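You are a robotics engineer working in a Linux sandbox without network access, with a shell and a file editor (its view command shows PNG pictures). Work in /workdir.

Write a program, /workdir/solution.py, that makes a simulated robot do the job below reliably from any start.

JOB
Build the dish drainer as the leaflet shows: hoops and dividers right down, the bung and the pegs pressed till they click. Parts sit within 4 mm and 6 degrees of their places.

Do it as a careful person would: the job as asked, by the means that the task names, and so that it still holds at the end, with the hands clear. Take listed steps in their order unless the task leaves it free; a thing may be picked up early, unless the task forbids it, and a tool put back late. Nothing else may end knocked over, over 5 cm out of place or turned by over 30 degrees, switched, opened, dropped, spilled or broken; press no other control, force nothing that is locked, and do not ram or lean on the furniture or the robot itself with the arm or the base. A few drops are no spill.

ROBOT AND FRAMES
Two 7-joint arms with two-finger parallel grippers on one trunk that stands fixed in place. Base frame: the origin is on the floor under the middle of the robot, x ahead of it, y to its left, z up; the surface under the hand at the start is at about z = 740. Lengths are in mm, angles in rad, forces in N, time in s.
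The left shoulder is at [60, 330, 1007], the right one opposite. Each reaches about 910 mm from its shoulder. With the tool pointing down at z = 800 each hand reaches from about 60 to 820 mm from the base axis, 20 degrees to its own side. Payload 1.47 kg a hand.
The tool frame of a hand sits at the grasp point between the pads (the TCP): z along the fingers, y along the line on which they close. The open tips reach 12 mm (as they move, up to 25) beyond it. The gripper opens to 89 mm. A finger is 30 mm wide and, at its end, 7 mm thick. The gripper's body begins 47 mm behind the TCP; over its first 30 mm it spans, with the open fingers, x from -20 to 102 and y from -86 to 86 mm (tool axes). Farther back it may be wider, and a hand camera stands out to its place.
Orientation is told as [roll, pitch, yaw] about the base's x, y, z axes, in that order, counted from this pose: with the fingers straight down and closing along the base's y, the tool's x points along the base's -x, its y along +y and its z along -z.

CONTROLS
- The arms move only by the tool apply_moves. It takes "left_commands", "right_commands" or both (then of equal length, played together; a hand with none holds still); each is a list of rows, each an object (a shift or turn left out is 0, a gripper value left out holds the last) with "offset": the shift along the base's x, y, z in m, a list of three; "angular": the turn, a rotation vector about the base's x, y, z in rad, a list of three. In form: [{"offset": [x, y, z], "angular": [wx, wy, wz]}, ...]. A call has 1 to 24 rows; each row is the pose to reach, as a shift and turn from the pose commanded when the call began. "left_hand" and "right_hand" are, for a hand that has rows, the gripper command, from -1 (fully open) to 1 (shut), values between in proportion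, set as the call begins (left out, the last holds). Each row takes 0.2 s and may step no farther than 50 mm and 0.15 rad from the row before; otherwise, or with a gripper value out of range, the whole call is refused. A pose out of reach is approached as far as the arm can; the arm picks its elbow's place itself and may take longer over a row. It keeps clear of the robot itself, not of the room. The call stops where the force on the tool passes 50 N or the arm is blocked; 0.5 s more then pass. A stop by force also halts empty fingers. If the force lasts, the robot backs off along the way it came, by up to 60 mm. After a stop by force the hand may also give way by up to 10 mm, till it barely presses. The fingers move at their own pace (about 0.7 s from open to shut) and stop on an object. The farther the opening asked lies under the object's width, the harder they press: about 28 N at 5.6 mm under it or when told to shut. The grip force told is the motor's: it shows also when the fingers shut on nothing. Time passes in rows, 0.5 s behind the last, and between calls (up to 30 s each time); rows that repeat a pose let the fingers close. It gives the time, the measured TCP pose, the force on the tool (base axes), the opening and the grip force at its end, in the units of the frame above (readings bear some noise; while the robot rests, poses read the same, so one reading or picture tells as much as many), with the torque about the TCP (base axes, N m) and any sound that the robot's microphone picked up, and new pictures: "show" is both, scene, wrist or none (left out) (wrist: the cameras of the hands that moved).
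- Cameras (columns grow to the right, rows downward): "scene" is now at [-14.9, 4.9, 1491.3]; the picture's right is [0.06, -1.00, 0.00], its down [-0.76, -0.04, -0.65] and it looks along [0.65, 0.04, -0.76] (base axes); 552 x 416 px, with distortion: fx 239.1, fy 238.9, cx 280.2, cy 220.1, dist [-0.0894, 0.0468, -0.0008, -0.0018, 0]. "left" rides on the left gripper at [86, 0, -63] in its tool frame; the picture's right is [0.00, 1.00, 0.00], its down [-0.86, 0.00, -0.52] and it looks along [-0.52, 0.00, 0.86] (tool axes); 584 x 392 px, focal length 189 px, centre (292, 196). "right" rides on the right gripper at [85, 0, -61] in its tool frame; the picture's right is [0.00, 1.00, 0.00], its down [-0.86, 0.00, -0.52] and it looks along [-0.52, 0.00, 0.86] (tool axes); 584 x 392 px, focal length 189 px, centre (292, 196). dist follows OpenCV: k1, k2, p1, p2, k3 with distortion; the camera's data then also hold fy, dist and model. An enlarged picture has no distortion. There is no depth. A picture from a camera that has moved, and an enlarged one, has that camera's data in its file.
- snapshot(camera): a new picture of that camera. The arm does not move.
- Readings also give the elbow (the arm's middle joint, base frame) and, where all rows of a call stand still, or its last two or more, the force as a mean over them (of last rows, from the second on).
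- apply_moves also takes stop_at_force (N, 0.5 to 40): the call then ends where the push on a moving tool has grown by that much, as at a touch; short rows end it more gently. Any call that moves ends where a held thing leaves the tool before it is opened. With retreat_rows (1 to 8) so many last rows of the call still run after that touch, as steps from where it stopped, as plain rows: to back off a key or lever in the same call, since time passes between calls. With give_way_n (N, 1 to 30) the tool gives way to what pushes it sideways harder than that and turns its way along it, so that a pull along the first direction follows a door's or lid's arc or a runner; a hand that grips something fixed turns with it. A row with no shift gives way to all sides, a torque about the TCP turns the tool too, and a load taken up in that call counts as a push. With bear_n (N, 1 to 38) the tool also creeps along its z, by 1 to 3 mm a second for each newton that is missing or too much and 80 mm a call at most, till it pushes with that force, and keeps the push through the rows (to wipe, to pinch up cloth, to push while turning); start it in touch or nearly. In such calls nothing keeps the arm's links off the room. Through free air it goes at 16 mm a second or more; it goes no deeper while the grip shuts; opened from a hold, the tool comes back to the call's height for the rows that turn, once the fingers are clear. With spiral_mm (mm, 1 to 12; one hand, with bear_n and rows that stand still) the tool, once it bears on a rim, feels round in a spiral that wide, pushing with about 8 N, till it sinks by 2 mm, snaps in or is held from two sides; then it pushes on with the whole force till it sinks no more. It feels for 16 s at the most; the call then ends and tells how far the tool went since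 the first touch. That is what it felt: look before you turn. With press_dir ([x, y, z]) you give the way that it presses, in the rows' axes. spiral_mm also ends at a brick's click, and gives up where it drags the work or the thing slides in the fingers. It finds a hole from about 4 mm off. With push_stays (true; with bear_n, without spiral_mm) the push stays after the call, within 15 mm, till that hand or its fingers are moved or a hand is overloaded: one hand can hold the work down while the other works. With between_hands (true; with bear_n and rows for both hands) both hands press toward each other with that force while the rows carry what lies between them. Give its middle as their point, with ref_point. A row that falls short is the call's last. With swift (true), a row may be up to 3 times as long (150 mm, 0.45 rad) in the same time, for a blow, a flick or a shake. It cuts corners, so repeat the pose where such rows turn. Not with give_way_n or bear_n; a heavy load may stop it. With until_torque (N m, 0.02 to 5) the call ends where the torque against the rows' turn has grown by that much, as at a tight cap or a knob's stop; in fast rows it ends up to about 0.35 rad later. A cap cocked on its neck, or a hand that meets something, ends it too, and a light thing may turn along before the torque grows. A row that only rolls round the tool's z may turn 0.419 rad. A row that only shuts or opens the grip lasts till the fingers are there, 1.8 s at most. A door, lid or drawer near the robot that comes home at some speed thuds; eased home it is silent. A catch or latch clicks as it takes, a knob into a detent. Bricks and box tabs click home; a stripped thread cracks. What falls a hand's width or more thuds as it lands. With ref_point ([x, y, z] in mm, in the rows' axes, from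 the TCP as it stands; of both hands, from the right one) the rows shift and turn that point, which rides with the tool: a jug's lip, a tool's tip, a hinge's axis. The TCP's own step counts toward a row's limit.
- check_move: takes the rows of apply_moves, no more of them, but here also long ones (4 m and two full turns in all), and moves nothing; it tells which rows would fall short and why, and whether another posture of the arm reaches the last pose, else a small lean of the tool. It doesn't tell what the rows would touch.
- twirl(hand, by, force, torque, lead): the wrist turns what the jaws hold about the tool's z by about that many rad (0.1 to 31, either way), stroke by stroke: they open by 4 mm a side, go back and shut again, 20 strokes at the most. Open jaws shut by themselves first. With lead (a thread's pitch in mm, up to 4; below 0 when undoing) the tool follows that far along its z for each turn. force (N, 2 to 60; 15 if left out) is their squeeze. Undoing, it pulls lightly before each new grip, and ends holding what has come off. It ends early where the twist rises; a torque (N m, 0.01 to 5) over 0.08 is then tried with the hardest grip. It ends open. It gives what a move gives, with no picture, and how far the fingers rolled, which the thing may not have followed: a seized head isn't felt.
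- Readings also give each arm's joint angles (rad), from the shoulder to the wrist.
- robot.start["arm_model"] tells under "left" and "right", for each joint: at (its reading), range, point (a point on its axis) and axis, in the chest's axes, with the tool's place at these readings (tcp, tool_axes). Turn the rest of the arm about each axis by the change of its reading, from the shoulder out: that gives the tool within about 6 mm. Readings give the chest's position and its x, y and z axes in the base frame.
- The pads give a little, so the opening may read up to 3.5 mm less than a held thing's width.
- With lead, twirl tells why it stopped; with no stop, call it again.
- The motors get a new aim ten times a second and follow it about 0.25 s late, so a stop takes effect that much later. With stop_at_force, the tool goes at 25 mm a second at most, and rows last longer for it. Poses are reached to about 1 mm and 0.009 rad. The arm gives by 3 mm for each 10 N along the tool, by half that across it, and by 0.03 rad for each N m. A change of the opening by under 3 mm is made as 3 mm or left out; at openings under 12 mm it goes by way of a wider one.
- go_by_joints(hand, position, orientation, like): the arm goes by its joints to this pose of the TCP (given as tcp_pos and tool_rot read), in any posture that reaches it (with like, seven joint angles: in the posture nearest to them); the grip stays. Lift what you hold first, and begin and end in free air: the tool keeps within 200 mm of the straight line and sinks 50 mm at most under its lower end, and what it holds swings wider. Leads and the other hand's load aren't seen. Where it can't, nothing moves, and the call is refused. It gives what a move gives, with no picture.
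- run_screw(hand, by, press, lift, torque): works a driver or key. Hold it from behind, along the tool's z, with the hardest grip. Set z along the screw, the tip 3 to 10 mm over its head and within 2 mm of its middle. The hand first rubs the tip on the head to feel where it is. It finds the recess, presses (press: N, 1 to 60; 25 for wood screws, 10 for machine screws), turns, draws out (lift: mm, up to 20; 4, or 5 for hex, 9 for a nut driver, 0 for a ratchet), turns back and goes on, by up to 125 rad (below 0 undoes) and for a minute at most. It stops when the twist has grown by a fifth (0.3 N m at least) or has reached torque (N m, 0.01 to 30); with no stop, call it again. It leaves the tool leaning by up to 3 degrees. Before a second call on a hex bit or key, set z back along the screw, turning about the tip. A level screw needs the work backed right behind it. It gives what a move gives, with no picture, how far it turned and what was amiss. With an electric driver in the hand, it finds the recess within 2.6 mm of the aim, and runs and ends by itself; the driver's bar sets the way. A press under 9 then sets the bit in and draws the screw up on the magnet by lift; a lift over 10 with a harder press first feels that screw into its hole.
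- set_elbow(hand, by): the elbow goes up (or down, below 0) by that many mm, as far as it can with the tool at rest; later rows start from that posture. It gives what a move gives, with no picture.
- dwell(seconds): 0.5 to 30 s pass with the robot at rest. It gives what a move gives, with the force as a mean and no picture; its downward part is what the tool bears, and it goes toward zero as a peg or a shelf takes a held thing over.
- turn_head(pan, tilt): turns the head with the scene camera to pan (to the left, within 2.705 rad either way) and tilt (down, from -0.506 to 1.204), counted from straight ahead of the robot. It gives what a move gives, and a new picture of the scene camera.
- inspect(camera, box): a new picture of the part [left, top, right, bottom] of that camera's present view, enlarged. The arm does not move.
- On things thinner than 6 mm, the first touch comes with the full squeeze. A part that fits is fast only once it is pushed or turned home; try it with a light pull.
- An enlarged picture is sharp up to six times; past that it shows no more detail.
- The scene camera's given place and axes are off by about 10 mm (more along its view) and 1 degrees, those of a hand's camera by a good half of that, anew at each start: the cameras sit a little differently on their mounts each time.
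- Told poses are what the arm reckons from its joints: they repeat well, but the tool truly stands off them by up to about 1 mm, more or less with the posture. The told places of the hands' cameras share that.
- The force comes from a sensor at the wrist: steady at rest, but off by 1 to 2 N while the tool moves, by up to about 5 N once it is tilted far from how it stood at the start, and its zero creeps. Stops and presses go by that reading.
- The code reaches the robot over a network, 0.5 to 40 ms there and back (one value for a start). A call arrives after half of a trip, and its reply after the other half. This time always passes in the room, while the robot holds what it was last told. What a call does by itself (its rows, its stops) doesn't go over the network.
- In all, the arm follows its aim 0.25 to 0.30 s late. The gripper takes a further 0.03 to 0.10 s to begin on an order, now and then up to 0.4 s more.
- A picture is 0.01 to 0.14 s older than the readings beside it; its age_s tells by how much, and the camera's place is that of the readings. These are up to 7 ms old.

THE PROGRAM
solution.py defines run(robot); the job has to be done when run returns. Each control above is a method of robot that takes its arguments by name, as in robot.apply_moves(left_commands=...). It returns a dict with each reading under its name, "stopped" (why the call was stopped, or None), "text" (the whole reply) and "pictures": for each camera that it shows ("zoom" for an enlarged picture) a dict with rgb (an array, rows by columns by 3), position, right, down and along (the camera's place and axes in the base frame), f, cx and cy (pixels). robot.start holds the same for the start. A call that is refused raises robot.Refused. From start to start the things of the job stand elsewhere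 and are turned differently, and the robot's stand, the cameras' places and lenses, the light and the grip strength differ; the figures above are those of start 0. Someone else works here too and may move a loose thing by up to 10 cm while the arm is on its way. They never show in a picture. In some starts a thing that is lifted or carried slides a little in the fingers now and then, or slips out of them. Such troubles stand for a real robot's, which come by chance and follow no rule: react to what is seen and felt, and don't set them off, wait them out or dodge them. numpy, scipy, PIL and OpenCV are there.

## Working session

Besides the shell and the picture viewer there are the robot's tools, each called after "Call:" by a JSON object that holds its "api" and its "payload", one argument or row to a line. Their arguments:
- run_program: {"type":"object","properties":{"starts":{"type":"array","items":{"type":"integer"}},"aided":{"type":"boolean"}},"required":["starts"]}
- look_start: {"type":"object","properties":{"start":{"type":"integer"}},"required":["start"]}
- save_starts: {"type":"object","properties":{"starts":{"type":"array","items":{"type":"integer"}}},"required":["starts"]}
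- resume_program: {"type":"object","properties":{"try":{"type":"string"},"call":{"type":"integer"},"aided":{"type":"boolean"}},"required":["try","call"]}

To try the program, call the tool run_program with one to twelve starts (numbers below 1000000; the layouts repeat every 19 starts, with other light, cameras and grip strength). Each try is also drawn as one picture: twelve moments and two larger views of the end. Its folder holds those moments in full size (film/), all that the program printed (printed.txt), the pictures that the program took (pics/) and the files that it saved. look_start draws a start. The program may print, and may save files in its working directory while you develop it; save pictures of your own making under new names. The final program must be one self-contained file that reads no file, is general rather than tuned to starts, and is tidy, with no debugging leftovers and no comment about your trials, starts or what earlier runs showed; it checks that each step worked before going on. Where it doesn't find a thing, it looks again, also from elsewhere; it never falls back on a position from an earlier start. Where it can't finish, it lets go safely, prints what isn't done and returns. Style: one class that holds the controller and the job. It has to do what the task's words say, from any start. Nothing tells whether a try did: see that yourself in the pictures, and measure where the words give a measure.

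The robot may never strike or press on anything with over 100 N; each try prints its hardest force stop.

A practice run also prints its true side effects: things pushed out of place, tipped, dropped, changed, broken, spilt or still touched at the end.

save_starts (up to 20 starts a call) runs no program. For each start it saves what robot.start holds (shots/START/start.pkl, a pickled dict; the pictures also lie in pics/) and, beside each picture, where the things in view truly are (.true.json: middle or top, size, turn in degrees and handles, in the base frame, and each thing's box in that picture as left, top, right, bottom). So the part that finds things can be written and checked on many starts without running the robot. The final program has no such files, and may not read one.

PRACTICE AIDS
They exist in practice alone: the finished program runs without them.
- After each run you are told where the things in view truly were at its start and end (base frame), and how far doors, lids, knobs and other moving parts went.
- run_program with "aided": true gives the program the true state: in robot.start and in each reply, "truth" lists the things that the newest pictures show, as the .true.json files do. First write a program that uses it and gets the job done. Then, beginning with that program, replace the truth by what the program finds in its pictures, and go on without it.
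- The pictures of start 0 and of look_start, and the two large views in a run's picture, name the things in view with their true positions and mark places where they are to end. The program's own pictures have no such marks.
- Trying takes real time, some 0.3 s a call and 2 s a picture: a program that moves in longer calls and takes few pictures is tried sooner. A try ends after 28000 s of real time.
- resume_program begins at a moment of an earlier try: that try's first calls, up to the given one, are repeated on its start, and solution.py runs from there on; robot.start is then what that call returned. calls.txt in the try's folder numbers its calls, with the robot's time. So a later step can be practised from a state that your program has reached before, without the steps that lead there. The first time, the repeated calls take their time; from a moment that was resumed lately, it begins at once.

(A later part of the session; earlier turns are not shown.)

```bash
cd /workdir/dev && sed -n 1,380p src/c_job.py
```

```text
# ---------------------------------------------------------------- the job

def handling(width, hold, depth, floor, lift, entry, hover, clicks=False):
    """How a part is handled, in mm.

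    width: between the pads. hold: height of the point that they pinch; depth: its place along the fingers;
    floor: the height that they must stay above. lift: the rise that frees the part from its stand.
    entry, hover: heights over its seat at which it is just clear, and from which the seat can be seen.
    """
    return Item(width=width, hold=hold, depth=depth, floor=floor, lift=lift, entry=entry, hover=hover, clicks=clicks)


HANDLING = {
    "bung": handling(16, 24, 12, 15.5, 36, 13, 32, clicks=True),
    "hoop": handling(11.8, 92.3, 12, 60, 40, 19, 36),
    "caddy": handling(54.4, 66, 10, 40, 45, 16, 26),
    "divider": handling(4, 88, 16, 79, 36, 79, 88),
    "peg": handling(14.8, 88, 6, 50, 52, 15, 40, clicks=True),
}
TILTS = np.radians([0, 8, 15, -15, 22, 30, -30, 37, 44, -44])
CAMERA_MOUNT = shift(86, 0, -63) @ turn(-Y * 0.544) @ turn(Z * np.pi / 2)
WORK_MIDDLE = np.array([630.0, 40.0, 770.0])
SETBACKS = 4
STILL = {"offset": [0.0, 0.0, 0.0]}


def seats():
    """The places to fill, in the leaflet's order; those of the dividers count from the caddy."""
    places = [("bung", shift(DRAIN_PLACE, -10))] + [("hoop", shift(place, -16)) for place in HOOP_PLACES]
    places += [("caddy", shift(100, 42, 0))] + [("divider", shift(0, y, 4) @ turn(Z * np.pi / 2)) for y in (-17, 17)]
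    places += [("peg", shift(place, 0)) for place in PEG_PLACES]
    return [Item(kind=kind, local=local, part=None) for kind, local in places]


def grasp_pose(kind, tilt):
    """The tool in the part's frame, closing across the part and leaning about the closing line."""
    way = HANDLING[kind]
    room = (way.hold - way.floor - 15 * abs(np.sin(tilt))) / np.cos(tilt)
    return tool_pose(Z * way.hold, np.pi / 2, tilt) @ shift(-Z * max(way.depth, finger_reach(way.width) - room))


def like_turns(kind):
    """Turns about its own axis that leave a part as it is."""
    count = 24 if SHAPES[kind].round else 2
    return [turn(Z * 2 * np.pi * k / count) for k in range(count)]


def nearest_seating(seat, part):
    """The seat's pose, turned about its axis as near to the part's own turn as its shape allows."""
    local = inverse(seat) @ part.pose
    angle = np.arctan2(local[1, 0] - local[0, 1], local[0, 0] + local[1, 1])
    return seat @ turn(Z * (angle if part.shape.round else np.pi * np.round(angle / np.pi)))


def seated_freedom(part):
    """The caddy can only slide in its pocket; any other part may also lean or stand proud."""
    sigma = (1.5, 1.5, 0.02, 1e-4, 1e-4, 0.02) if part.kind == "caddy" else (1, 1, 4, 0.03, 0.03, 0.03)
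    return freedom([part], part.pose, sigma)


def squared_up(kind, in_hand):
    """A part's pose in the hand once the pads have closed on it and drawn it into line."""
    pinch = in_hand @ shift(Z * HANDLING[kind].hold)
    if kind in ("caddy", "divider"):
        change = swing(pinch[:3, 0], Y * np.sign(pinch[1, 0]))
    else:
        axis = pinch[:3, 2 if SHAPES[kind].round else 1]
        change = swing(axis, unit(axis * (1, 0, 1)))
    return shift(pinch[:3, 3] * (1, 0, 1)) @ turn(change) @ shift(-pinch[:3, 3]) @ in_hand


def stand_under(part):
    """The stand that an upright hoop or divider comes in, as a list of one or none."""
    upright = shift(part.pose[:3, 3]) @ turn(Z * np.arctan2(part.pose[1, 0], part.pose[0, 0]))
    return [thing(stand, upright) for kind, stand in (("hoop", "rack"), ("divider", "holder")) if kind == part.kind]


def within_reach(hand, pose):
    """The pose, drawn in toward the shoulder as far as the arm needs."""
    inward = unit((shoulder(hand) - pose[:3, 3]) * (1, 1, 0))
    options = [shift(inward * distance) @ pose for distance in range(0, 300, 6)]
    return options[int(np.argmax(joint_angles(hand, options)[1] > 0))]


def raised(hand, pose, level):
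    return pose if pose[2, 3] > level - 1 else within_reach(hand, shift(Z * (level - pose[2, 3])) @ pose)


def aloft(hand, pose):
    return raised(hand, pose, TABLE_LEVEL + 250)


def parking_pose(hand):
    return tool_pose((220, 385 * SIDE[hand], 1110), 0.0)


class DrainerJob:
    """Moves the arms, keeps track of the kit and builds the drainer. A step that fails raises RuntimeError."""

    def __init__(self, robot):
        self.robot = robot
        self.reading = robot.start
        self.cameras = dict(robot.start["pictures"])
        self.mounts = {"left": CAMERA_MOUNT, "right": CAMERA_MOUNT, "scene": np.eye(4)}
        self.tints = {}
        self.base = None
        self.seats = seats()
        self.loose = []
        self.fixtures = []
        self.held = None
        self.clicked = False
        self.calibrated = False

    # ------------------------------------------------------------ state

    def tool(self, hand):
        pose = shift(self.reading[f"{hand}_tcp_pos"])
        pose[:3, :3] = Rotation.from_euler("xyz", self.reading[f"{hand}_tool_rot"]).as_matrix()
        return pose @ DOWN

    def gap(self, hand):
        return self.reading[f"{hand}_finger_gap"]

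    def force(self, hand):
        return np.array(self.reading[f"{hand}_wrist_force"])

    def fitted(self, *kinds):
        return [seat.part for seat in self.seats if seat.part and (seat.kind in kinds or not kinds)]

    def open_seats(self, kind):
        return [seat for seat in self.seats if seat.kind == kind and not seat.part]

    def seat_pose(self, seat):
        carrier = self.fitted("caddy")[0] if seat.kind == "divider" else self.base
        return carrier.pose @ seat.local

    def things(self):
        return [self.base] + self.fitted() + self.loose + self.fixtures

    def board_level(self):
        return self.base.pose[2, 3] - BASE_HEIGHT

    # ------------------------------------------------------------ motion

    def command(self, hand, rows, **options):
        self.reading = self.robot.apply_moves(**{f"{hand}_commands": rows}, **options)
        self.clicked |= "snap" in str(self.reading.get("heard"))
        if self.held and self.held.hand == hand:
            self.held.part.pose = self.tool(hand) @ self.held.in_hand
        return self.reading["stopped"]

    def follow(self, hand, poses, **options):
        """Sends the tool through poses, counted from where it truly is. Returns why it stopped, if it did."""
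        for first in range(0, len(poses), 24):
            start = self.tool(hand)
            rows = [{"offset": ((pose[:3, 3] - start[:3, 3]) / 1000).tolist(),
                     "angular": turn_between(start, pose).tolist()} for pose in poses[first:first + 24]]
            stopped = self.command(hand, rows, **options)
            if stopped:
                return stopped
        return None

    def move(self, hand, pose):
        """A short straight move through free air."""
        stopped = self.follow(hand, glide(hand, self.tool(hand), pose))
        if stopped:
            raise RuntimeError(f"the {hand} hand was stopped: {stopped}")

    def feel(self, hand, pose, force):
        """A slow straight move that ends at a touch. Returns the way left."""
        start = self.tool(hand)
        rows = int(norm(pose[:3, 3] - start[:3, 3]) / 5) + 1
        change, swivel = pose[:3, 3] - start[:3, 3], turn_between(start, pose)
        rows = min(rows, 24)
        self.follow(hand, [shift(start[:3, 3] + change * share) @ turn(swivel * share) @ shift(-start[:3, 3]) @ start
                           for share in np.arange(1, rows + 1) / rows], stop_at_force=force)
        return norm(pose[:3, 3] - self.tool(hand)[:3, 3])

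    def fingers(self, hand, gap):
        if abs(self.gap(hand) - gap) > 2:
            self.command(hand, [STILL], **{f"{hand}_hand": float(np.clip(1 - 2 * gap / 89, -1, 1))})

    def route(self, hand, end):
        """Rows that rise as far as needed, cross over and come down at the end pose."""
        start, points = self.tool(hand), bulk_of(self.things()) if self.base else np.zeros((0, 3))
        bodies = [(np.eye(4), gripper_boxes(self.gap(hand)))]
        if self.held and self.held.hand == hand:
            bodies.append((self.held.in_hand, self.held.part.shape.boxes))

        def room(poses):
            return min(min(clearance(pose @ local, boxes, points), lowest(pose @ local, boxes) - TABLE_LEVEL - 12)
                       for pose in poses for local, boxes in bodies)

        near_ends = min(4.0, room([start, end]) - 1)
        for level in min(start[2, 3], end[2, 3]) + np.arange(0, 300, 15):
            high = [raised(hand, pose, level) for pose in (start, end)]
            across = glide(hand, *high)
            up = [] if high[0] is start else glide(hand, start, high[0]) + high[:1]
            down = [] if high[1] is end else high[1:] + glide(hand, high[1], end)
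            if room(high + across) >= 18 and room([start] + up + down) >= near_ends:
                return up + across + down
        raise RuntimeError(f"the {hand} hand has no free way")

    def travel(self, hand, end):
        start = self.tool(hand)
        if norm(end[:3, 3] - start[:3, 3]) > 3 or norm(turn_between(start, end)) > 0.03:
            stopped = self.follow(hand, self.route(hand, end) + [end, end])
            if stopped:
                raise RuntimeError(f"the {hand} hand was stopped: {stopped}")

    def parked(self, hand):
        return norm(self.tool(hand)[:3, 3] - parking_pose(hand)[:3, 3]) < 10

    def swing_over(self, hand, end):
        """Takes an empty hand high over a pose by its joints, into the elbow-up posture that the plans count on."""
        self.travel(hand, aloft(hand, self.tool(hand)))
        pose = aloft(hand, end)
        try:
            self.reading = self.robot.go_by_joints(
                hand=hand, position=pose[:3, 3].tolist(), like=joint_angles(hand, pose)[0][0].tolist(),
                orientation=Rotation.from_matrix((pose @ DOWN)[:3, :3]).as_euler("xyz").tolist())
        except self.robot.Refused:
            self.travel(hand, pose)

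    def approach(self, hand, end):
        """Brings an empty hand to a pose over the kit, with the other one out of the way."""
        self.park(*(other for other in SIDE if other != hand))
        if self.parked(hand) or abs(self.reading[f"{hand}_joint angles"][2]) > 1.0:
            self.swing_over(hand, end)
        self.travel(hand, end)

    def park(self, *hands):
        for hand in hands:
            if self.parked(hand):
                continue
            if self.held and self.held.hand == hand:
                attitude = shift(-self.tool(hand)[:3, 3]) @ self.tool(hand)
                self.travel(hand, shift(parking_pose(hand)[:3, 3]) @ attitude)
            else:
                self.swing_over(hand, parking_pose(hand))

    # ------------------------------------------------------------ looking

    def camera_pose(self, camera, picture):
        if camera in SIDE:
            return self.tool(camera) @ self.mounts[camera]
        pose = shift(picture["position"])
        pose[:3, :3] = Rotation.from_matrix(np.c_[picture["right"], picture["down"], picture["along"]]).as_matrix()
        return pose @ self.mounts[camera]

    def view_of(self, camera, picture):
        white = white_of(picture["rgb"])
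        tint = self.tints.setdefault(camera, white / white.mean())
        robot = []
        for hand in SIDE:
            tool, elbow = self.tool(hand), np.array(self.reading[f"{hand}_elbow"])
            forearm = apply(tool, -247 * Z) - elbow
            for pose, colour, boxes in ((tool, "dark", gripper_boxes(self.gap(hand))),
                                        (shift(elbow) @ turn(swing(Z, forearm)), None,
                                         box(50, 50, (0, norm(forearm)))[None])):
                robot.append(Item(kind="robot", pose=pose, shape=Item(colour=colour, solids=[], boxes=boxes)))
        return Item(camera=camera, pose=self.camera_pose(camera, picture), f=picture["f"], robot=robot,
                    centre=np.array([picture["cx"], picture["cy"]]),
                    image=(picture["rgb"] / (tint * white.mean())).astype(np.float32))

    def pixels_of(self, camera, points):
        """Where points lie in a camera's whole picture, and that picture's size."""
        whole = self.cameras[camera]
        frame = Item(pose=self.camera_pose(camera, whole), f=whole["f"], centre=np.array([whole["cx"], whole["cy"]]))
        return project(frame, points), np.array(whole["rgb"].shape[1::-1])

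    def enlarge(self, camera, middle, half, size):
        half = np.minimum(half, size / 2)
        middle = np.clip(middle, half, size - half)
        bounds = np.rint(np.r_[middle - half, middle + half]).astype(int).tolist()
        return self.robot.inspect(camera=camera, box=bounds)["pictures"]["zoom"]

    def look(self, camera, points, margin=15.0):
        """An enlarged view that just holds the points, with a margin (mm)."""
        pixels, size = self.pixels_of(camera, (points[:, None] + margin * np.r_[np.eye(3), -np.eye(3)]).reshape(-1, 3))
        low, high = np.clip(pixels.min(0), 0, size), np.clip(pixels.max(0), 0, size)
        half = size * max(((high - low) / size).max(), 1 / 6) / 2
        return self.view_of(camera, self.enlarge(camera, (low + high) / 2, half, size))

    def overview(self):
        """The whole work area, joined from three enlarged pictures of the scene camera."""
        middle, size = self.pixels_of("scene", WORK_MIDDLE)
        half = self.cameras["scene"]["f"] * 0.26 * size / size[1]
        tiles = [self.enlarge("scene", middle + (k * 1.2 * half[0], 0), half, size) for k in (-1, 0, 1)]
        return self.view_of("scene", stitch(tiles))

    # ------------------------------------------------------------ the base

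    def base_points(self):
        return apply(self.base.pose, corners(box(130, 95, (0, 12))))

    def base_freedom(self, play):
        return freedom([self.base] + self.fitted(), self.base.pose, (play, play, 0.2, 0.001, 0.001, play / 120))

    def base_marks(self):
        """What sits tight on the base and so tells its place."""
        return [self.base] + self.fitted("bung", "peg")

    def search_base(self, view, centres, span, turns):
        """Sets the base, with all that is on it, where the view shows it best."""
        riders = [self.base] + self.fitted()
        group = [thing(each.kind, inverse(self.base.pose) @ each.pose) for each in riders]
        maps = {each.kind: colour_map(view, each.kind, []) for each in group}
        attitude = shift(-self.base.pose[:3, 3]) @ self.base.pose
        attitudes = [turn(Z * angle) @ attitude for angle in turns]
        found = [result for centre in centres for result in search(view, maps, group, attitudes, centre, span, 3.0)[:1]]
        if not found:
            return False
        pose = max(found, key=lambda result: result[0])[1]
        for rider, each in zip(riders, group):
            rider.pose = pose @ each.pose
        return True

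    def base_in_place(self, view, reach=5.0):
        """Corrects the base's pose by a little; false, and no change, if the view doesn't bear it out."""
        riders = [self.base] + self.fitted()
        poses = [each.pose for each in riders]
        sightings = fit([view], self.base_marks(), [self.base_freedom(3.0)], riders, reach)
        if sum(map(agreeing, sightings)) > 0.55 * max(sum(seen.shown for seen in sightings), 40):
            return True
        for rider, pose in zip(riders, poses):
            rider.pose = pose
        return False

    def find_base(self, view):
        if self.base is None:
            self.base = thing("base", shift(WORK_MIDDLE[:2], TABLE_LEVEL + BOARD_HEIGHT + BASE_HEIGHT))
        elif self.base_in_place(view):
            return
        last = self.base.pose[:3, 3].copy()
        if self.fitted():
            centres = [last + (x, y, 0) for x, y in product((-60, 60), repeat=2)]
            found = self.search_base(view, centres, 66, np.radians(np.arange(-45, 46, 3)))
        else:
            found = self.search_base(view, [last], 260, np.radians(np.arange(0, 360, 3)))
        if not (found and self.base_in_place(view, 8.0)):
            raise RuntimeError("the base is not to be seen")

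    def calibrate(self):
        """Finds how the cameras truly sit, from views of the base's holes and studs."""
        sightings, freedoms = [], []
        for camera in ("left", "right", "scene"):
            views = []
            for view in self.calibration_views(camera):
                reckoned = self.base.pose
                self.search_base(view, [reckoned[:3, 3]], 48, np.radians([-4, -2, 0, 2, 4]))
                loosely = freedom([self.base], self.base.pose, (10, 10, 10, 0.01, 0.01, 0.05))
                seen = fit([view], [self.base], [loosely], [])[0]
                self.trace("calib", [seen])  # DEV
                if support([seen], self.base) > 0.6:
                    sightings.append(seen)
                    views.append(view)
                self.base.pose = reckoned
            if len(views) < (3 if camera in SIDE else 1):
                raise RuntimeError(f"the {camera} camera doesn't see the base well")
            sigma = (6, 6, 6, 0.012, 0.012, 0.012) if camera in SIDE else (10, 10, 15, 0.02, 0.02, 0.02)
            freedoms.append(freedom(views, None, sigma))
        plays = [freedom([seen.view], None, (0.5, 0.5, 0.5, 0.002, 0.002, 0.002)) for seen in sightings]
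        all_free = freedoms + plays + [freedom([self.base], self.base.pose, (30, 30, 3, 0.001, 0.001, 0.05))]
        for slack in (30.0, 3.0, 1.0):
            adjust(sightings, all_free, slack)
        print("plays", [round(float(norm(free.moved[:3])), 1) for free in plays])  # DEV
        if max(norm(free.moved[:3]) for free in plays) > 3.0:
            raise RuntimeError("the views of the base don't agree")
        for free in freedoms:
            camera = free.members[0].camera
            self.mounts[camera] = self.mounts[camera] @ shift(free.moved[:3]) @ turn(free.moved[3:])
        self.calibrated = True

    def calibration_views(self, camera):
        if camera not in SIDE:
            return [self.look(camera, self.base_points(), 25.0)]
        views = []
        out = unit((self.base.pose[:3, 3] - shoulder(camera)) * (1, 1, 0))
        for heading, tilt in ((-1.7, 0), (0, 0), (1.7, 0), (0, 0.5)):
```

```bash
cd /workdir/dev && sed -n 381,760p src/c_job.py
```

```text
            pose = tool_pose(self.base.pose[:3, 3] - 40 * out + 145 * Z, np.arctan2(out[1], out[0]) + heading, tilt)
            self.approach(camera, within_reach(camera, pose))
            views.append(self.look(camera, self.base_points(), 10.0))
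        self.park(camera)
        return views

    # ------------------------------------------------------------ the loose parts

    def resting_freedom(self, part):
        """A part in its stand may lean a little; any other may lie on an edge or on something."""
        stands = part.kind in ("hoop", "divider", "peg") and part.pose[2, 2] > 0.9
        if stands:
            lean = 0.04 if part.kind == "hoop" else 0.015
            return freedom([part], part.pose, (8, 8, 0.4, 0.008, lean, 0.1))
        return freedom([part], shift(middle_of(part)), (8, 8, 3, 0.05, 0.05, 0.2))

    def find_parts(self, view, kind):
        """Adds parts of a kind that the view shows to the loose ones, as many as are missing."""
        wanted = len(self.open_seats(kind)) - sum(part.kind == kind for part in self.loose)
        wanted -= bool(self.held and self.held.part.kind == kind)
        if wanted <= 0:
            return
        form = SHAPES[kind]
        maps = {kind: colour_map(view, kind, self.things())}
        level = self.board_level() + form.middle[2]
        solid = cv2.erode(maps[kind], np.ones((2, 2))) > 0.75
        spots = onto_level(view, np.argwhere(solid)[::3, ::-1] + 0.5, level)
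        offsets = spots - self.base.pose[:3, 3]
        spots = spots[(abs(offsets[:, 0]) < 290) & (abs(offsets[:, 1]) < 570)]
        size = 0.08 * norm(WORK_MIDDLE - view.pose[:3, 3]) if view.camera == "scene" else 40.0
        cells, counts = np.unique(np.floor(spots[:, :2] / size), axis=0, return_counts=True)
        cells = cells[np.argsort(-counts)[:min(24, (counts > 8).sum())]]
        attitudes = [np.eye(4)] if form.round else [turn(Z * angle) for angle in np.radians(np.arange(0, 180, 7.5))]
        group = [thing(kind, shift(-form.middle))]
        results = [result for cell in cells
                   for result in search(view, maps, group, attitudes, np.r_[(cell + 0.5) * size, level], size / 2 + 25)]
        tried = []
        for _, pose in sorted(results, key=lambda result: -result[0]):
            if not wanted or len(tried) > 14:
                break
            near = tried + [middle_of(part) for part in self.things() if part.kind == kind]
            if any(norm(pose[:3, 3] - spot) < 14 for spot in near):
                continue
            tried.append(pose[:3, 3])
            part = thing(kind, pose @ group[0].pose)
            stand = [] if self.fixtures else stand_under(part)
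            sightings = fit([view], [part], [self.resting_freedom(part)], self.things() + stand)
            print("  cand", kind, round(_, 2), middle_of(part).round(1), round(support(sightings, part), 2))  # DEV
            if support(sightings, part) > 0.65:
                self.loose.append(part)
                wanted -= 1

    def survey(self):
        """Finds the base and the loose parts anew, with the arms out of the way."""
        self.park(*SIDE)
        view = self.overview()
        self.find_base(view)
        self.loose = []
        for kind in ("peg", "divider", "hoop"):
            self.find_parts(view, kind)
        if not self.fixtures:
            self.note_fixtures()
        for kind in ("caddy", "bung"):
            self.find_parts(view, kind)

    def note_fixtures(self):
        """The stands under the hoops and dividers, and the leaflet behind the kit."""
        hoops = [part for part in self.loose if part.kind == "hoop"]
        if len(hoops) < 5:
            raise RuntimeError("not all hoops are to be seen")
        feet = np.array([part.pose[:3, 3] for part in hoops])
        along = unit(feet[feet[:, 1].argmax()] - feet[feet[:, 1].argmin()])
        kit = shift(feet.mean(0)) @ turn(Z * np.arctan2(-along[0], along[1]))
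        self.fixtures = [stand for part in self.loose for stand in stand_under(part)]
        self.fixtures.append(thing("leaflet", kit @ shift(115, -290, -BOARD_HEIGHT) @ turn(Y * 0.37)))

    # ------------------------------------------------------------ planning

    def end_costs(self, hand, poses, rise, gap, points, floor, strict=True):
        """The cost of coming down on each of the tool poses from rise above; infinite where it can't be done."""
        low, low_ease = joint_angles(hand, poses)
        high, high_ease = joint_angles(hand, [shift(Z * rise) @ pose for pose in poses])
        costs = 30 * np.maximum(0, 1.1 - np.minimum(low[:, 3], high[:, 3])) + 4 * np.maximum(0, abs(low[:, 6]) - 2)
        costs[np.minimum(low_ease, high_ease) < (0.0 if strict else -0.12)] = np.inf
        boxes = gripper_boxes(gap)
        points = points[norm(points[:, :2] - poses[0][:2, 3]) < 330]
        for k in np.flatnonzero(np.isfinite(costs)):
            room = min(clearance(shift(Z * rise * share) @ poses[k], boxes, points) for share in (0, 0.4, 1))
            free = lowest(poses[k], boxes) > floor and (room > 2 or not strict)
            costs[k] += 60 / max(room, 0.1) if free else np.inf
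        return costs

    def plan(self, part, target):
        """The easiest hand and grasp to take a part and set it at the target pose; None if there is none."""
        way, turns = HANDLING[part.kind], like_turns(part.kind)
        points = bulk_of(without(self.things(), part))
        floor = lowest(part.pose, part.shape.boxes) + 1.5
        best = None
        for tilt, hand in product(TILTS, SIDE):
            cost = 40 * abs(tilt) + 0.004 * norm(part.pose[:3, 3] - shoulder(hand))
            if best and cost > best.cost:
                continue
            grasps = [each @ grasp_pose(part.kind, tilt) for each in turns]
            picks, sets = ([pose @ grasp for grasp in grasps] for pose in (part.pose, target))
            taking = self.end_costs(hand, picks, way.lift, way.width + 20, points, floor)
            if np.isinf(taking).all():
                continue
            setting = self.end_costs(hand, sets, way.hover, way.width + 11, points, target[2, 3])
            wrist = [joint_angles(hand, poses)[0][:, 6] for poses in (picks, sets)]
            costs = cost + taking[:, None] + setting + abs(wrist[0][:, None] - wrist[1])
            i, j = np.unravel_index(costs.argmin(), costs.shape)
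            if costs[i, j] < (best.cost if best else np.inf):
                best = Item(cost=costs[i, j], hand=hand, part=part, grasp=grasps[i])
                best.tilt, best.target = tilt, target @ turns[j] @ inverse(turns[i])  # DEV
        return best

    def ranked_seats(self, kind):
        """The open seats, those farthest from the loose parts first."""
        places = [part.pose[1, 3] for part in self.loose if part.kind == kind] or [0.0]
        store = shoulder("left" if np.mean(places) > self.base.pose[1, 3] else "right")
        return sorted(self.open_seats(kind), key=lambda seat: -norm(self.seat_pose(seat)[:3, 3] - store))

    def choose(self, kind):
        """The plan that most easily fills the next seat."""
        parts = [part for part in self.loose if part.kind == kind]
        if not parts:
            raise RuntimeError(f"no loose {kind} is to be seen")
        for seat in self.ranked_seats(kind):
            target = self.seat_pose(seat)
            plans = [plan for plan in (self.plan(part, target) for part in parts) if plan]
            if plans:
                return seat, min(plans, key=lambda plan: plan.cost + 0.04 * norm((plan.part.pose - target)[:3, 3]))
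        raise RuntimeError(f"no hand can bring a {kind} to its place")

    def setting_pose(self, seat):
        """The easiest way round for the held part in its seat."""
        hand, part, way = self.held.hand, self.held.part, HANDLING[self.held.part.kind]
        targets = [self.seat_pose(seat) @ each for each in like_turns(part.kind)]
        poses = [target @ inverse(self.held.in_hand) for target in targets]
        points, floor = bulk_of(self.things()), targets[0][2, 3]
        costs = self.end_costs(hand, poses, way.hover, way.width + 11, points, floor, strict=False)
        costs += abs(joint_angles(hand, poses)[0][:, 6] - joint_angles(hand, self.tool(hand))[0][0, 6])
        if np.isinf(costs).all():
            self.put_back()
            raise RuntimeError(f"the {part.kind} can't be set as it is held")
        return targets[costs.argmin()]

    # ------------------------------------------------------------ handling a part

    def two_views(self, hand, near, wide, margin=15.0):
        """Views by the hand's camera and the scene camera, and the play between the two."""
        views = [self.look(hand, near, margin), self.look("scene", wide, margin)]
        play = 0.7 + 0.01 * max(0.0, norm(near.mean(0) - self.base.pose[:3, 3]) - 150)
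        return views, freedom(views[1:], None, (play, play, play, 1e-4, 1e-4, 1e-4))

    def pick(self, plan):
        hand, part, way = plan.hand, plan.part, HANDLING[plan.part.kind]
        self.fingers(hand, min(way.width + 20 + 0.25 * way.width * (part.kind == "caddy"), 89))
        self.approach(hand, shift(Z * way.lift) @ part.pose @ plan.grasp)
        views, play = self.two_views(hand, bulk_of([part]), bulk_of([part]))
        expected = middle_of(part)
        sightings = fit(views, [part], [self.resting_freedom(part), play], self.things())
        self.trace("look", sightings, expected=expected)  # DEV
        if support(sightings, part, views[0]) < 0.5:
            raise RuntimeError(f"the {part.kind} is not where it was")
        grasp = part.pose @ plan.grasp
        self.move(hand, grasp @ inverse(plan.grasp) @ shift(Z * (way.lift - 12)) @ plan.grasp)
        if self.feel(hand, grasp, 5.0) > 3:
            self.move(hand, shift(Z * way.lift) @ self.tool(hand))
            raise RuntimeError(f"the fingers met something beside the {part.kind}")
        self.fingers(hand, 0)
        self.trace("grip")  # DEV
        if abs(self.gap(hand) + 1 - way.width) > 2.8:
            self.let_go(hand, way.width + 20, way.lift)
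            raise RuntimeError(f"the fingers missed the {part.kind}")
        in_hand = squared_up(part.kind, inverse(self.tool(hand)) @ part.pose)
        self.loose = without(self.loose, part)
        self.held = Item(hand=hand, part=part, in_hand=in_hand, origin=part.pose, tries=0)
        self.feel(hand, shift(part.pose[:3, 2] * way.lift) @ self.tool(hand), 15.0)
        self.check_held()

    def check_held(self):
        held = self.held
        if self.gap(held.hand) < HANDLING[held.part.kind].width - 3.2:
            self.held = None
            raise RuntimeError(f"the {held.part.kind} slipped out of the fingers")

    def let_go(self, hand, gap, rise):
        self.held = None
        self.fingers(hand, gap)
        self.move(hand, within_reach(hand, shift(Z * rise) @ self.tool(hand)))

    def put_back(self):
        """Sets the held part down where it was taken."""
        held, way = self.held, HANDLING[self.held.part.kind]
        pose = held.origin @ inverse(held.in_hand)
        self.travel(held.hand, shift(Z * way.lift) @ pose)
        self.feel(held.hand, shift(-2 * Z) @ pose, 5.0)
        self.bear(held.hand, 8.0)
        self.bear(held.hand, 2.0)
        self.let_go(held.hand, way.width + 20, way.lift)

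    def aim(self, seat):
        """Measures the held part, which may have slid in the fingers, and its seat in the same pictures."""
        hand, part, way = self.held.hand, self.held.part, HANDLING[self.held.part.kind]
        spot = apply(self.seat_pose(seat), corners(box(45, 45, (0, 15))) + Z * (way.entry - 15))
        own = bulk_of([part] + (self.fitted("caddy") if part.kind == "divider" else []))
        views, play = self.two_views(hand, np.r_[own, spot], np.r_[own, self.base_points()], 22.0)
        pinch = self.tool(hand) @ shift(apply(self.held.in_hand, Z * way.hold))
        roll = {"hoop": 0.04, "caddy": 1e-4}.get(part.kind, 0.012)
        freedoms = [freedom([part], pinch, (3, 0.4, 3, roll, 0.03, min(roll, 0.012))), self.base_freedom(2.0), play]
        parts = [part] + self.base_marks()
        if part.kind == "divider":
            parts += self.fitted("caddy")
            freedoms.append(seated_freedom(parts[-1]))
        slides = [shift(x, 0, z) @ turn(Y * angle) for x, z, angle in product((0, -8, 8), (0, 8), (0, -0.12, 0.12))]
        sightings = best_fit(views, parts, freedoms, self.things(), [pinch @ each @ inverse(pinch) for each in slides])
        self.trace("aim", sightings, freedoms=freedoms[1:], miss=inverse(pinch) @ part.pose @ inverse(self.held.in_hand) @ inverse(self.tool(hand)) @ pinch)  # DEV
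        if support(sightings, part) < 0.55:
            raise RuntimeError(f"the {part.kind} is not where it was gripped")
        self.held.in_hand = inverse(self.tool(hand)) @ part.pose

    def tool_over(self, seat, height):
        """The tool's pose that holds the part in line with its seat, that high above it."""
        return nearest_seating(self.seat_pose(seat), self.held.part) @ shift(Z * height) @ inverse(self.held.in_hand)

    def height_over(self, seat, part):
        return apply(inverse(self.seat_pose(seat)), part.pose[:3, 3])[2]

    def line_up(self, seat):
        """Brings the part's foot just over the mouth of its seat."""
        hand, part, entry = self.held.hand, self.held.part, HANDLING[self.held.part.kind].entry
        self.move(hand, self.tool_over(seat, entry + 2))
        for _ in range(2):
            miss = (self.seat_pose(seat)[:3, 3] - part.pose[:3, 3]) * (1, 1, 0)
            self.trace("line", miss=shift(miss))  # DEV
            if norm(miss) < 0.7:
                break
            self.command(hand, [{"offset": (miss / 1000).tolist()}])

    def bear(self, hand, force, **options):
        """Presses straight down with a force, giving way to the sides unless told otherwise."""
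        self.command(hand, [STILL] * 8, bear_n=force, press_dir=[0.0, 0.0, -1.0], **(options or {"give_way_n": 2.0}))
        self.trace("press")  # DEV

    def sink(self, seat):
        """Presses the held part for as long as it sinks. True if it is down, or down to its catch."""
        hand, part, way = self.held.hand, self.held.part, HANDLING[self.held.part.kind]
        for _ in range(4):
            before = self.height_over(seat, part)
            self.bear(hand, 24.0 if way.clicks else 12.0)
            height = self.height_over(seat, part)
            if self.clicked or height < (7.0 if way.clicks else 2.0) and self.force(hand)[2] > 7:
                return True
            if before - height < 0.7:
                break
        return False

    def insert(self, seat):
        hand, part, way = self.held.hand, self.held.part, HANDLING[self.held.part.kind]
        self.clicked = False
        for attempt in range(3):
            self.aim(seat)
            self.line_up(seat)
            self.feel(hand, shift(-Z * (self.height_over(seat, part) + 2.5)) @ self.tool(hand), 5.0)
            self.trace("down", height=self.height_over(seat, part))  # DEV
            self.check_held()
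            if attempt and self.height_over(seat, part) > way.entry - 4:
                self.bear(hand, 12.0, spiral_mm=3.0)
            down = self.sink(seat)
            self.bear(hand, 2.0)
            self.trace("down", height=self.height_over(seat, part))  # DEV
            if down:
                return
            self.feel(hand, shift(Z * (way.hover - self.height_over(seat, part))) @ self.tool(hand), 15.0)
            self.check_held()
        raise RuntimeError(f"the {part.kind} doesn't go into its place")

    def stands_proud(self, hand, seat, part):
        """How far the part, now let go, stands over its seat."""
        own = bulk_of([part])
        views, play = self.two_views(hand, own, np.r_[own, self.base_points()])
        part.pose = nearest_seating(self.seat_pose(seat), part)
        freedoms = [seated_freedom(part), self.base_freedom(2.0), play]
        nudges = [shift(Z * height) for height in ((0,) if part.kind == "caddy" else (0, 6))]
        sightings = best_fit(views, [part] + self.base_marks(), freedoms, self.things(), nudges)
        error = inverse(nearest_seating(self.seat_pose(seat), part)) @ part.pose
        self.trace("check", sightings, miss=error)  # DEV
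        if support(sightings, part) < 0.5 or norm(error[:2, 3]) > 3.5 or norm(turn_between(np.eye(4), error)) > 0.1:
            raise RuntimeError(f"the {part.kind} doesn't sit in its place")
        return error[2, 3]

    def thumb(self, hand, part):
        """Presses on the part's top with the shut fingertips; a part with a catch ever harder, till it clicks."""
        top, points = apply(part.pose, Z * part.shape.height), bulk_of(self.things())
        poses = [tool_pose(top + 4 * Z, heading, tilt) @ shift(-Z * finger_reach(0))
                 for tilt in TILTS[:6] for heading in np.arange(24) * np.pi / 12]
        costs = self.end_costs(hand, poses, 20, 0, points, top[2] - 10)
        costs += [40 * norm(swing(-Z, pose[:3, 2])) + 2 * norm(turn_between(self.tool(hand), pose)) for pose in poses]
        if np.isinf(costs).all():
            raise RuntimeError(f"the fingertips can't get at the {part.kind}")
        self.fingers(hand, 0)
        self.travel(hand, shift(Z * 20) @ poses[costs.argmin()])
        self.feel(hand, shift(Z * -10) @ poses[costs.argmin()], 5.0)
        clicks = HANDLING[part.kind].clicks
        for force in (24.0, 31.0, 38.0) if clicks else (15.0,):
            if not self.clicked:
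                self.bear(hand, force)
        for _ in range(3):
            if clicks and not self.clicked:
                self.feel(hand, shift(-5 * Z) @ self.tool(hand), float(np.clip(47 - self.force(hand)[2], 1, 40)))
                self.trace("press")  # DEV
        self.bear(hand, 2.0)
        self.move(hand, shift(Z * 25) @ self.tool(hand))
        self.fingers(hand, 40)

    def finish(self, hand, seat, part):
        """Checks the part that was let go, and presses it again if it isn't home."""
        for attempt in range(3):
            proud = self.stands_proud(hand, seat, part)
            if self.clicked or proud < 2.5 and (attempt or not HANDLING[part.kind].clicks):
                if part.kind != "caddy":
                    part.pose = nearest_seating(self.seat_pose(seat), part)
                seat.part = part
                return
            self.thumb(hand, part)
        raise RuntimeError(f"the {part.kind} doesn't go right down")

    def mount(self, kind):
        """Brings one part of a kind from where it lies into its place."""
        if not self.held:
            seat, plan = self.choose(kind)
            self.trace("plan", plan=plan)  # DEV
            self.pick(plan)
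            self.held.seat = seat
        hand, part, seat, way = self.held.hand, self.held.part, self.held.seat, HANDLING[kind]
        if not self.base_in_place(self.look("scene", self.base_points())):
            raise RuntimeError("the base is not where it was")
        self.travel(hand, self.setting_pose(seat) @ shift(Z * way.hover) @ inverse(self.held.in_hand))
        self.check_held()
        self.insert(seat)
        self.let_go(hand, way.width + 11, way.lift)
        self.finish(hand, seat, part)

    def work(self):
        """Looks how things stand and does all that is left."""
        if self.held:
            self.check_held()
            self.held.tries += 1
            if self.held.tries > 2:
                self.put_back()
        if not self.calibrated:
            self.park(*SIDE)
            self.find_base(self.overview())
            self.calibrate()
        self.survey()
        self.trace("survey")  # DEV
        for kind in HANDLING:
            while self.open_seats(kind):
                self.mount(kind)
        self.park(*SIDE)

    def build(self):
        for _ in range(SETBACKS):
            try:
                self.work()
                print("The drainer is built.")
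                return
            except (RuntimeError, self.robot.Refused) as trouble:
                print(f"Setback: {trouble}.")
        print("Not done:", ", ".join(seat.kind for seat in self.seats if not seat.part))


def run(robot):
    DrainerJob(robot).build()
```

```bash
cd /workdir/dev && cat devtail.py build.py replay.py ed.py tr.sh t_raw.py t_load.py; ls; ls ../runs; ls ../runs/016*
```

```text
# ================================================================ development only
import pickle, time, traceback, copy
np.set_printoptions(precision=1, suppress=True, linewidth=200)
RESUME=None; STOP_AFTER=None
def overlay(sightings):
    ims=[]
    views=[]
    for s in sightings:
        if not among(s.view,views): views.append(s.view)
    for v in views:
        im=np.ascontiguousarray((np.clip(v.image/1.15,0,1)**0.8*255).astype('u1')[...,::-1])
        for s in sightings:
            if s.view is not v: continue
            P,N=outline(v,[apply(s.part.pose,q) for q in s.part.shape.solids],5)
            for u in project(v,P): cv2.circle(im,(int(np.clip(u[0],-9,9999)),int(np.clip(u[1],-9,9999))),0,(255,128,0),-1)
            if len(s.edges):
                e,n=misfit(s)[:2]
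                for u,g in zip(s.edges,abs(e)<.3+2.5*n): cv2.circle(im,(int(u[0]),int(u[1])),1,(0,255,0) if g else (0,0,255),-1)
        ims.append(im)
    h=max(i.shape[0] for i in ims)
    return np.hstack([np.pad(i,((0,h-i.shape[0]),(0,0),(0,0))) for i in ims])
class Tap:
    def __init__(s,robot): s.r=robot; s.start=robot.start; s.Refused=robot.Refused; s.log=[('start',{},s.pack(robot.start))]; s.n=0; s.dir="."; s.verbose=0
    def pack(s,r):
        r=dict(r); r['pictures']={k:dict(p,rgb=cv2.imencode('.png',p['rgb'])[1]) for k,p in (r.get('pictures') or {}).items()}; return r
    def __getattr__(s,name):
        def call(**k):
            r=getattr(s.r,name)(**k); s.n+=1; s.log.append((name,k,s.pack(r)))
            if name not in('inspect','snapshot'):
                if r.get('heard') and 'snap' not in str(r['heard']): print('  HEARD',s.n,r['heard'])
                if r['stopped'] and 'as much as was asked' not in r['stopped']: print('  STOP',s.n,r['stopped'][:150])
            return r
        return call
LINES=[]
def trace(self,tag,sightings=None,**k):
    n=getattr(self.robot,'n',0); out=[f'{n} t{self.reading["time_s"]:.0f} {tag}']
    if sightings:
        cv2.imwrite(f'{getattr(self.robot,"dir",".")}/v{n:03d}_{tag}.jpg',overlay(sightings))
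        out.append(' '.join(f'{s.view.camera[0]}:{s.part.kind[:3]} {agreeing(s)}/{s.shown}' for s in sightings if s.part is sightings[0].part or s.part.kind in('base','caddy')))
    if 'expected' in k: p=sightings[0].part; out.append(f'at {middle_of(p)} d {middle_of(p)-k["expected"]} lean {np.degrees(p.pose[:2,2])}')
    if 'freedoms' in k: out+= [f'{f.moved[:3]}{np.degrees(f.moved[3:])}' if f.frame is not None else f'{f.moved[:3]}' for f in k['freedoms']]
    if 'miss' in k: out.append(f'miss {k["miss"][:3,3]} {np.degrees(turn_between(np.eye(4),k["miss"]))}')
    if 'height' in k: out.append(f'h {k["height"]:.1f}')
    if 'plan' in k:
        p=k['plan']; q=joint_angles(p.hand,[p.part.pose@p.grasp,p.target@p.grasp])[0]
        out.append(f'{p.part.kind} {p.hand} tilt {np.degrees(p.tilt):.0f} cost {p.cost:.0f} q4 {q[:,3].round(2).tolist()} q7 {q[:,6]}')
    if tag in('grip','down','press','unload'):
        h=self.held.hand if self.held else min(SIDE,key=lambda h:self.tool(h)[2,3])
        out.append(f'p {self.tool(h)[:3,3]} F {self.force(h)} gap {self.gap(h)} g {self.reading[h+"_gripper_force"]} {self.reading.get("heard") or ""}')
    if tag=='survey':
        out.append(f'base {self.base.pose[:3,3]} {np.degrees(np.arctan2(*self.base.pose[1::-1,0])):.1f}')
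        out.append(' '.join(f'{p.kind[:3]}{middle_of(p).round().astype(int)}' for p in self.loose if p.kind in('bung','caddy') or p.pose[2,2]<.95)+f' n{len(self.loose)}')
    if tag in('survey','plan'):
        pickle.dump({k:v for k,v in self.__dict__.items() if k not in('robot',)},open(f'{getattr(self.robot,"dir",".")}/state{n:03d}.pkl','wb'))
    LINES.append(' '.join(out))
    if getattr(self.robot,'verbose',0): print(LINES[-1])
DrainerJob.trace=trace
_print=print
def print(*a):
    t=' '.join(map(str,a)); LINES.append(t)
    if not t.startswith(('  cand','plays')): _print(t)
def run(robot):
    tap=Tap(robot); t0=time.time()
    try:
        if RESUME:
            job=DrainerJob.__new__(DrainerJob); job.__dict__.update(pickle.loads(RESUME[0])); job.robot=tap
            for t in job.things(): t.shape=SHAPES[t.kind]
            job.reading=tap.dwell(seconds=0.5); RESUME[1](job)
        else:
            DrainerJob(tap).build()
    except Exception: print(traceback.format_exc()[-900:])
    print('calls',tap.n,'real',round(time.time()-t0),'cpu',round(time.process_time()))
    pickle.dump(tap.log,open('tape.pkl','wb')); open('trace.txt','w').write('\n'.join(LINES)+'\n')
import sys,re
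src=''.join(open('/workdir/dev/src/'+f).read() for f in ('a_geometry.py','b_vision.py','c_job.py'))
open('/workdir/dev/sol.py','w').write(src)
if len(sys.argv)>1 and sys.argv[1]=='final':
    out=''.join(l for l in src.splitlines(True) if '# DEV' not in l)
else:
    out=src+open('/workdir/dev/devtail.py').read()+''.join(a+'\n' for a in sys.argv[1:])
open('/workdir/solution.py','w').write(out)
import sys,pickle,os,glob
exec(open('/workdir/solution.py').read()); 
class End(BaseException): pass
class Tape:
    Refused=type('Refused',(Exception,),{})
    def __init__(s,run,at=0):
        s.log=pickle.load(open(glob.glob(f'/workdir/runs/{run}*/tape.pkl')[0],'rb')); s.start=s.unpack(s.log[0][2]); s.n=at; s.dir='/tmp/v/r'; s.verbose=1
        os.makedirs(s.dir,exist_ok=True)
    def unpack(s,r): return dict(r,pictures={k:dict(p,rgb=cv2.imdecode(p['rgb'],1)) for k,p in r['pictures'].items()})
    def __getattr__(s,name):
        def call(**k):
            s.n+=1
            if s.n>=len(s.log) or s.log[s.n][0]!=name or s.log[s.n][1].get('camera')!=k.get('camera'): raise End(f'tape ends/diverges at {s.n}: {name} vs {s.log[s.n][0] if s.n<len(s.log) else None}')
            return s.unpack(s.log[s.n][2])
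        return call
def job_at(run,n):
    t=Tape(run,n); job=DrainerJob.__new__(DrainerJob); job.__dict__.update(pickle.load(open(glob.glob(f'/workdir/runs/{run}*/state{n:03d}.pkl')[0],'rb'))); job.robot=t
    for q in job.things(): q.shape=SHAPES[q.kind]
    return job
print=_print
if __name__=='__main__':
    try: DrainerJob(Tape(sys.argv[1])).build()
    except End as e: print(e)
def sub(f,*pairs):
    p='/workdir/dev/src/'+{'a':'a_geometry.py','b':'b_vision.py','c':'c_job.py','t':'../devtail.py'}[f]; s=open(p).read()
    for a,b in zip(pairs[::2],pairs[1::2]):
        assert s.count(a)==1,(s.count(a),a); s=s.replace(a,b)
    open(p,'w').write(s)
def between(f,start,end,new):
    p='/workdir/dev/src/'+{'a':'a_geometry.py','b':'b_vision.py','c':'c_job.py','t':'../devtail.py'}[f]; s=open(p).read()
    assert s.count(start)==1,(s.count(start),start); a=s.index(start); b=s.index(end,a+len(start)); open(p,'w').write(s[:a]+new+s[b:])
#!/bin/bash
# tr.sh RUN from to [width]
awk -v a=$2 -v b=$3 '($1+0>=a && $1+0<=b && $2 ~ /^t/ && $3!="calib") || (/^Setback|STOP/ && last>=a && last<=b) {print} $2 ~ /^t/ {last=$1+0}' /workdir/runs/$1*/trace.txt | sed 's/\[ */[/g; s/  */ /g; s/-0\. /0 /g; s/-0\.\]/0]/g; s/; the commanded pose.*//' | cut -c1-${4:-190}
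import sys,pickle,glob,cv2,numpy as np
log=pickle.load(open(glob.glob(f'/workdir/runs/{sys.argv[1]}*/tape.pkl')[0],'rb'))
ims=[]
for n in sys.argv[3:]:
    im=cv2.imdecode(log[int(n)][2]['pictures']['zoom']['rgb'],1)[...,::-1]
    im=(255*(im/255.)**float(sys.argv[2])).astype('u1'); ims.append(cv2.copyMakeBorder(im,0,420-im.shape[0],0,590-im.shape[1],0))
if len(ims)%2: ims.append(ims[0]*0)
cv2.imwrite('/tmp/m.png',np.vstack([np.hstack(ims[i:i+2]) for i in range(0,len(ims),2)]))
import sys,pickle,glob,numpy as np
np.set_printoptions(precision=1,suppress=True,linewidth=200)
log=pickle.load(open(glob.glob(f'/workdir/runs/{sys.argv[1]}*/tape.pkl')[0],'rb'))
for n in range(int(sys.argv[2]),int(sys.argv[3])+1):
    name,k,r=log[n]
    if name!='apply_moves': continue
    h='left' if 'left_commands' in k else 'right'; rows=k[h+'_commands']
    print(n,len(rows),np.array(rows[-1].get('offset'))*1e3,{a:b for a,b in k.items() if a in('bear_n','stop_at_force')},np.array(r[h+'_tcp_pos']),np.array(r[h+'_tool_rot'])*1e3,np.array(r[h+'_wrist_force']),np.array(r[h+'_wrist_torque']).round(2).tolist(),(r['stopped'] or '')[31:60],r.get('heard') or '')
ba0.py
ba1.pkl
ba1.py
ba2.py
build.py
col.py
devtail.py
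dump.py
e1.py
e2.py
e3.py
e4.py
ed.py
fit0.py
kin0.py
m3.py
meas.py
meas2.py
mont.py
pano.py
reach0.py
reach1.py
replay.py
room.py
sol.py
src
t_cal.py
t_click.py
t_from.py
t_hoop.py
t_load.py
t_moves.py
t_raw.py
t_sec.py
t_stage.py
t_survey.py
tr.sh
truth.py
xlib.py
002_start1
003_start0
004_start0
005_start4
006_start4
007_start4
008_start19
009_start20
009_start21
009_start25
009_start26
009_start27
009_start30
009_start31
009_start32
009_start35
010_start23
011_start23
012_start23
013_start23
014_start23
015_start23
015_start28
016_start38
016_start39
016_start40
016_start41
016_start43
016_start44
016_start45
016_start46
../runs/016_start38:
calls.txt
film
film.png
pics
printed.txt
solution.py
state031.pkl
state061.pkl
state086.pkl
state107.pkl
state128.pkl
state149.pkl
state172.pkl
state195.pkl
state217.pkl
state258.pkl
state289.pkl
state329.pkl
tape.pkl
trace.txt
v016_calib.jpg
v027_calib.jpg
v028_calib.jpg
v036_look.jpg
v044_aim.jpg
v052_check.jpg
v061_check.jpg
v068_look.jpg
v076_aim.jpg
v086_check.jpg
v090_look.jpg
v099_aim.jpg
v107_check.jpg
v111_look.jpg
v120_aim.jpg
v128_check.jpg
v132_look.jpg
v141_aim.jpg
v149_check.jpg
v153_look.jpg
v162_aim.jpg
v172_check.jpg
v179_look.jpg
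v187_aim.jpg
v195_check.jpg
v201_look.jpg
v209_aim.jpg
v217_check.jpg
v221_look.jpg
v229_aim.jpg
v238_aim.jpg
v247_aim.jpg
v262_aim.jpg
v270_aim.jpg
v278_aim.jpg
v293_aim.jpg
v301_aim.jpg
v310_aim.jpg

../runs/016_start39:
calls.txt
film
film.png
pics
printed.txt
solution.py
state031.pkl
state064.pkl
state087.pkl
state108.pkl
state129.pkl
state149.pkl
state170.pkl
state193.pkl
state210.pkl
state249.pkl
tape.pkl
trace.txt
v016_calib.jpg
v027_calib.jpg
v028_calib.jpg
v036_look.jpg
v044_aim.jpg
v054_check.jpg
v064_check.jpg
v071_look.jpg
v079_aim.jpg
v087_check.jpg
v091_look.jpg
v099_aim.jpg
v108_check.jpg
v112_look.jpg
v120_aim.jpg
v129_check.jpg
v133_look.jpg
v141_aim.jpg
v149_check.jpg
v153_look.jpg
v161_aim.jpg
v170_check.jpg
v177_look.jpg
v185_aim.jpg
v193_check.jpg
v199_look.jpg
v215_look.jpg
v223_aim.jpg
v230_aim.jpg
v238_aim.jpg
v253_aim.jpg
v261_aim.jpg
v269_aim.jpg
v277_check.jpg

../runs/016_start40:
calls.txt
film
film.png
pics
printed.txt
solution.py
state031.pkl
state052.pkl
state075.pkl
state096.pkl
state117.pkl
state132.pkl
state158.pkl
tape.pkl
trace.txt
v016_calib.jpg
v027_calib.jpg
v028_calib.jpg
v036_look.jpg
v044_aim.jpg
v052_check.jpg
v059_look.jpg
v067_aim.jpg
v075_check.jpg
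v079_look.jpg
v087_aim.jpg
v096_check.jpg
v100_look.jpg
v108_aim.jpg
v117_check.jpg
v121_look.jpg
v137_look.jpg
v145_aim.jpg
v153_check.jpg

../runs/016_start41:
calls.txt
film
film.png
pics
printed.txt
solution.py
state031.pkl
state047.pkl
state068.pkl
state093.pkl
state120.pkl
tape.pkl
trace.txt
v016_calib.jpg
v027_calib.jpg
v028_calib.jpg
v036_look.jpg
v052_look.jpg
v060_aim.jpg
v068_check.jpg
v075_look.jpg
v083_aim.jpg
v093_check.jpg
v097_look.jpg
v105_aim.jpg
v115_check.jpg
v125_look.jpg
v133_aim.jpg
v141_check.jpg

../runs/016_start43:
calls.txt
film
film.png
pics
printed.txt
solution.py
state031.pkl
state055.pkl
state080.pkl
state100.pkl
state121.pkl
state142.pkl
state164.pkl
state189.pkl
state212.pkl
state234.pkl
state247.pkl
state259.pkl
state272.pkl
state293.pkl
state330.pkl
tape.pkl
trace.txt
v016_calib.jpg
v027_calib.jpg
v028_calib.jpg
v036_look.jpg
v045_aim.jpg
v055_check.jpg
v062_look.jpg
v070_aim.jpg
v080_check.jpg
v084_look.jpg
v092_aim.jpg
v100_check.jpg
v104_look.jpg
v112_aim.jpg
v121_check.jpg
v125_look.jpg
v133_aim.jpg
v142_check.jpg
v146_look.jpg
v154_aim.jpg
v164_check.jpg
v171_look.jpg
v180_aim.jpg
v189_check.jpg
v195_look.jpg
v203_aim.jpg
v212_check.jpg
v216_look.jpg
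v224_aim.jpg
v234_check.jpg
v238_look.jpg
v251_aim.jpg
v259_check.jpg
v263_look.jpg
v276_aim.jpg
v284_check.jpg
v293_check.jpg
v300_look.jpg
v308_aim.jpg
v316_check.jpg
v330_check.jpg
v334_look.jpg
v342_aim.jpg
v350_check.jpg

../runs/016_start44:
calls.txt
film
film.png
pics
printed.txt
solution.py
state031.pkl
state053.pkl
state076.pkl
state097.pkl
state119.pkl
state140.pkl
state162.pkl
state188.pkl
state210.pkl
state230.pkl
state250.pkl
state270.pkl
state303.pkl
tape.pkl
trace.txt
v016_calib.jpg
v027_calib.jpg
v028_calib.jpg
v036_look.jpg
v044_aim.jpg
v053_check.jpg
v060_look.jpg
v068_aim.jpg
v076_check.jpg
v080_look.jpg
v088_aim.jpg
v097_check.jpg
v101_look.jpg
v109_aim.jpg
v119_check.jpg
v123_look.jpg
v131_aim.jpg
v140_check.jpg
v144_look.jpg
v152_aim.jpg
v162_check.jpg
v169_look.jpg
v178_aim.jpg
v188_check.jpg
v194_look.jpg
v202_aim.jpg
v210_check.jpg
v214_look.jpg
v222_aim.jpg
v230_check.jpg
v234_look.jpg
v242_aim.jpg
v250_check.jpg
v254_look.jpg
v262_aim.jpg
v270_check.jpg
v277_look.jpg
v285_aim.jpg
v294_check.jpg
v303_check.jpg
v307_look.jpg
v315_aim.jpg
v323_check.jpg

../runs/016_start45:
calls.txt
film
film.png
pics
printed.txt
solution.py
state031.pkl
state052.pkl
state086.pkl
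state116.pkl
state136.pkl
state156.pkl
state178.pkl
state201.pkl
state222.pkl
state244.pkl
state269.pkl
state291.pkl
state313.pkl
tape.pkl
trace.txt
v016_calib.jpg
v027_calib.jpg
v028_calib.jpg
v036_look.jpg
v044_aim.jpg
v052_check.jpg
v059_look.jpg
v067_aim.jpg
v075_aim.jpg
v086_check.jpg
v090_look.jpg
v098_aim.jpg
v105_aim.jpg
v116_check.jpg
v120_look.jpg
v128_aim.jpg
v136_check.jpg
v140_look.jpg
v148_aim.jpg
v156_check.jpg
v160_look.jpg
v168_aim.jpg
v178_check.jpg
v185_look.jpg
v193_aim.jpg
v201_check.jpg
v206_look.jpg
v214_aim.jpg
v222_check.jpg
v228_look.jpg
v236_aim.jpg
v244_check.jpg
v251_look.jpg
v259_aim.jpg
v269_check.jpg
v274_look.jpg
v282_aim.jpg
v291_check.jpg
v296_look.jpg
v304_aim.jpg
v313_check.jpg
v317_look.jpg
v325_aim.jpg
v335_check.jpg

../runs/016_start46:
calls.txt
film
film.png
pics
printed.txt
solution.py
state031.pkl
state097.pkl
state100.pkl
state103.pkl
tape.pkl
trace.txt
v016_calib.jpg
v027_calib.jpg
v028_calib.jpg
v036_look.jpg
v044_aim.jpg
v052_check.jpg
v066_check.jpg
v080_check.jpg
```

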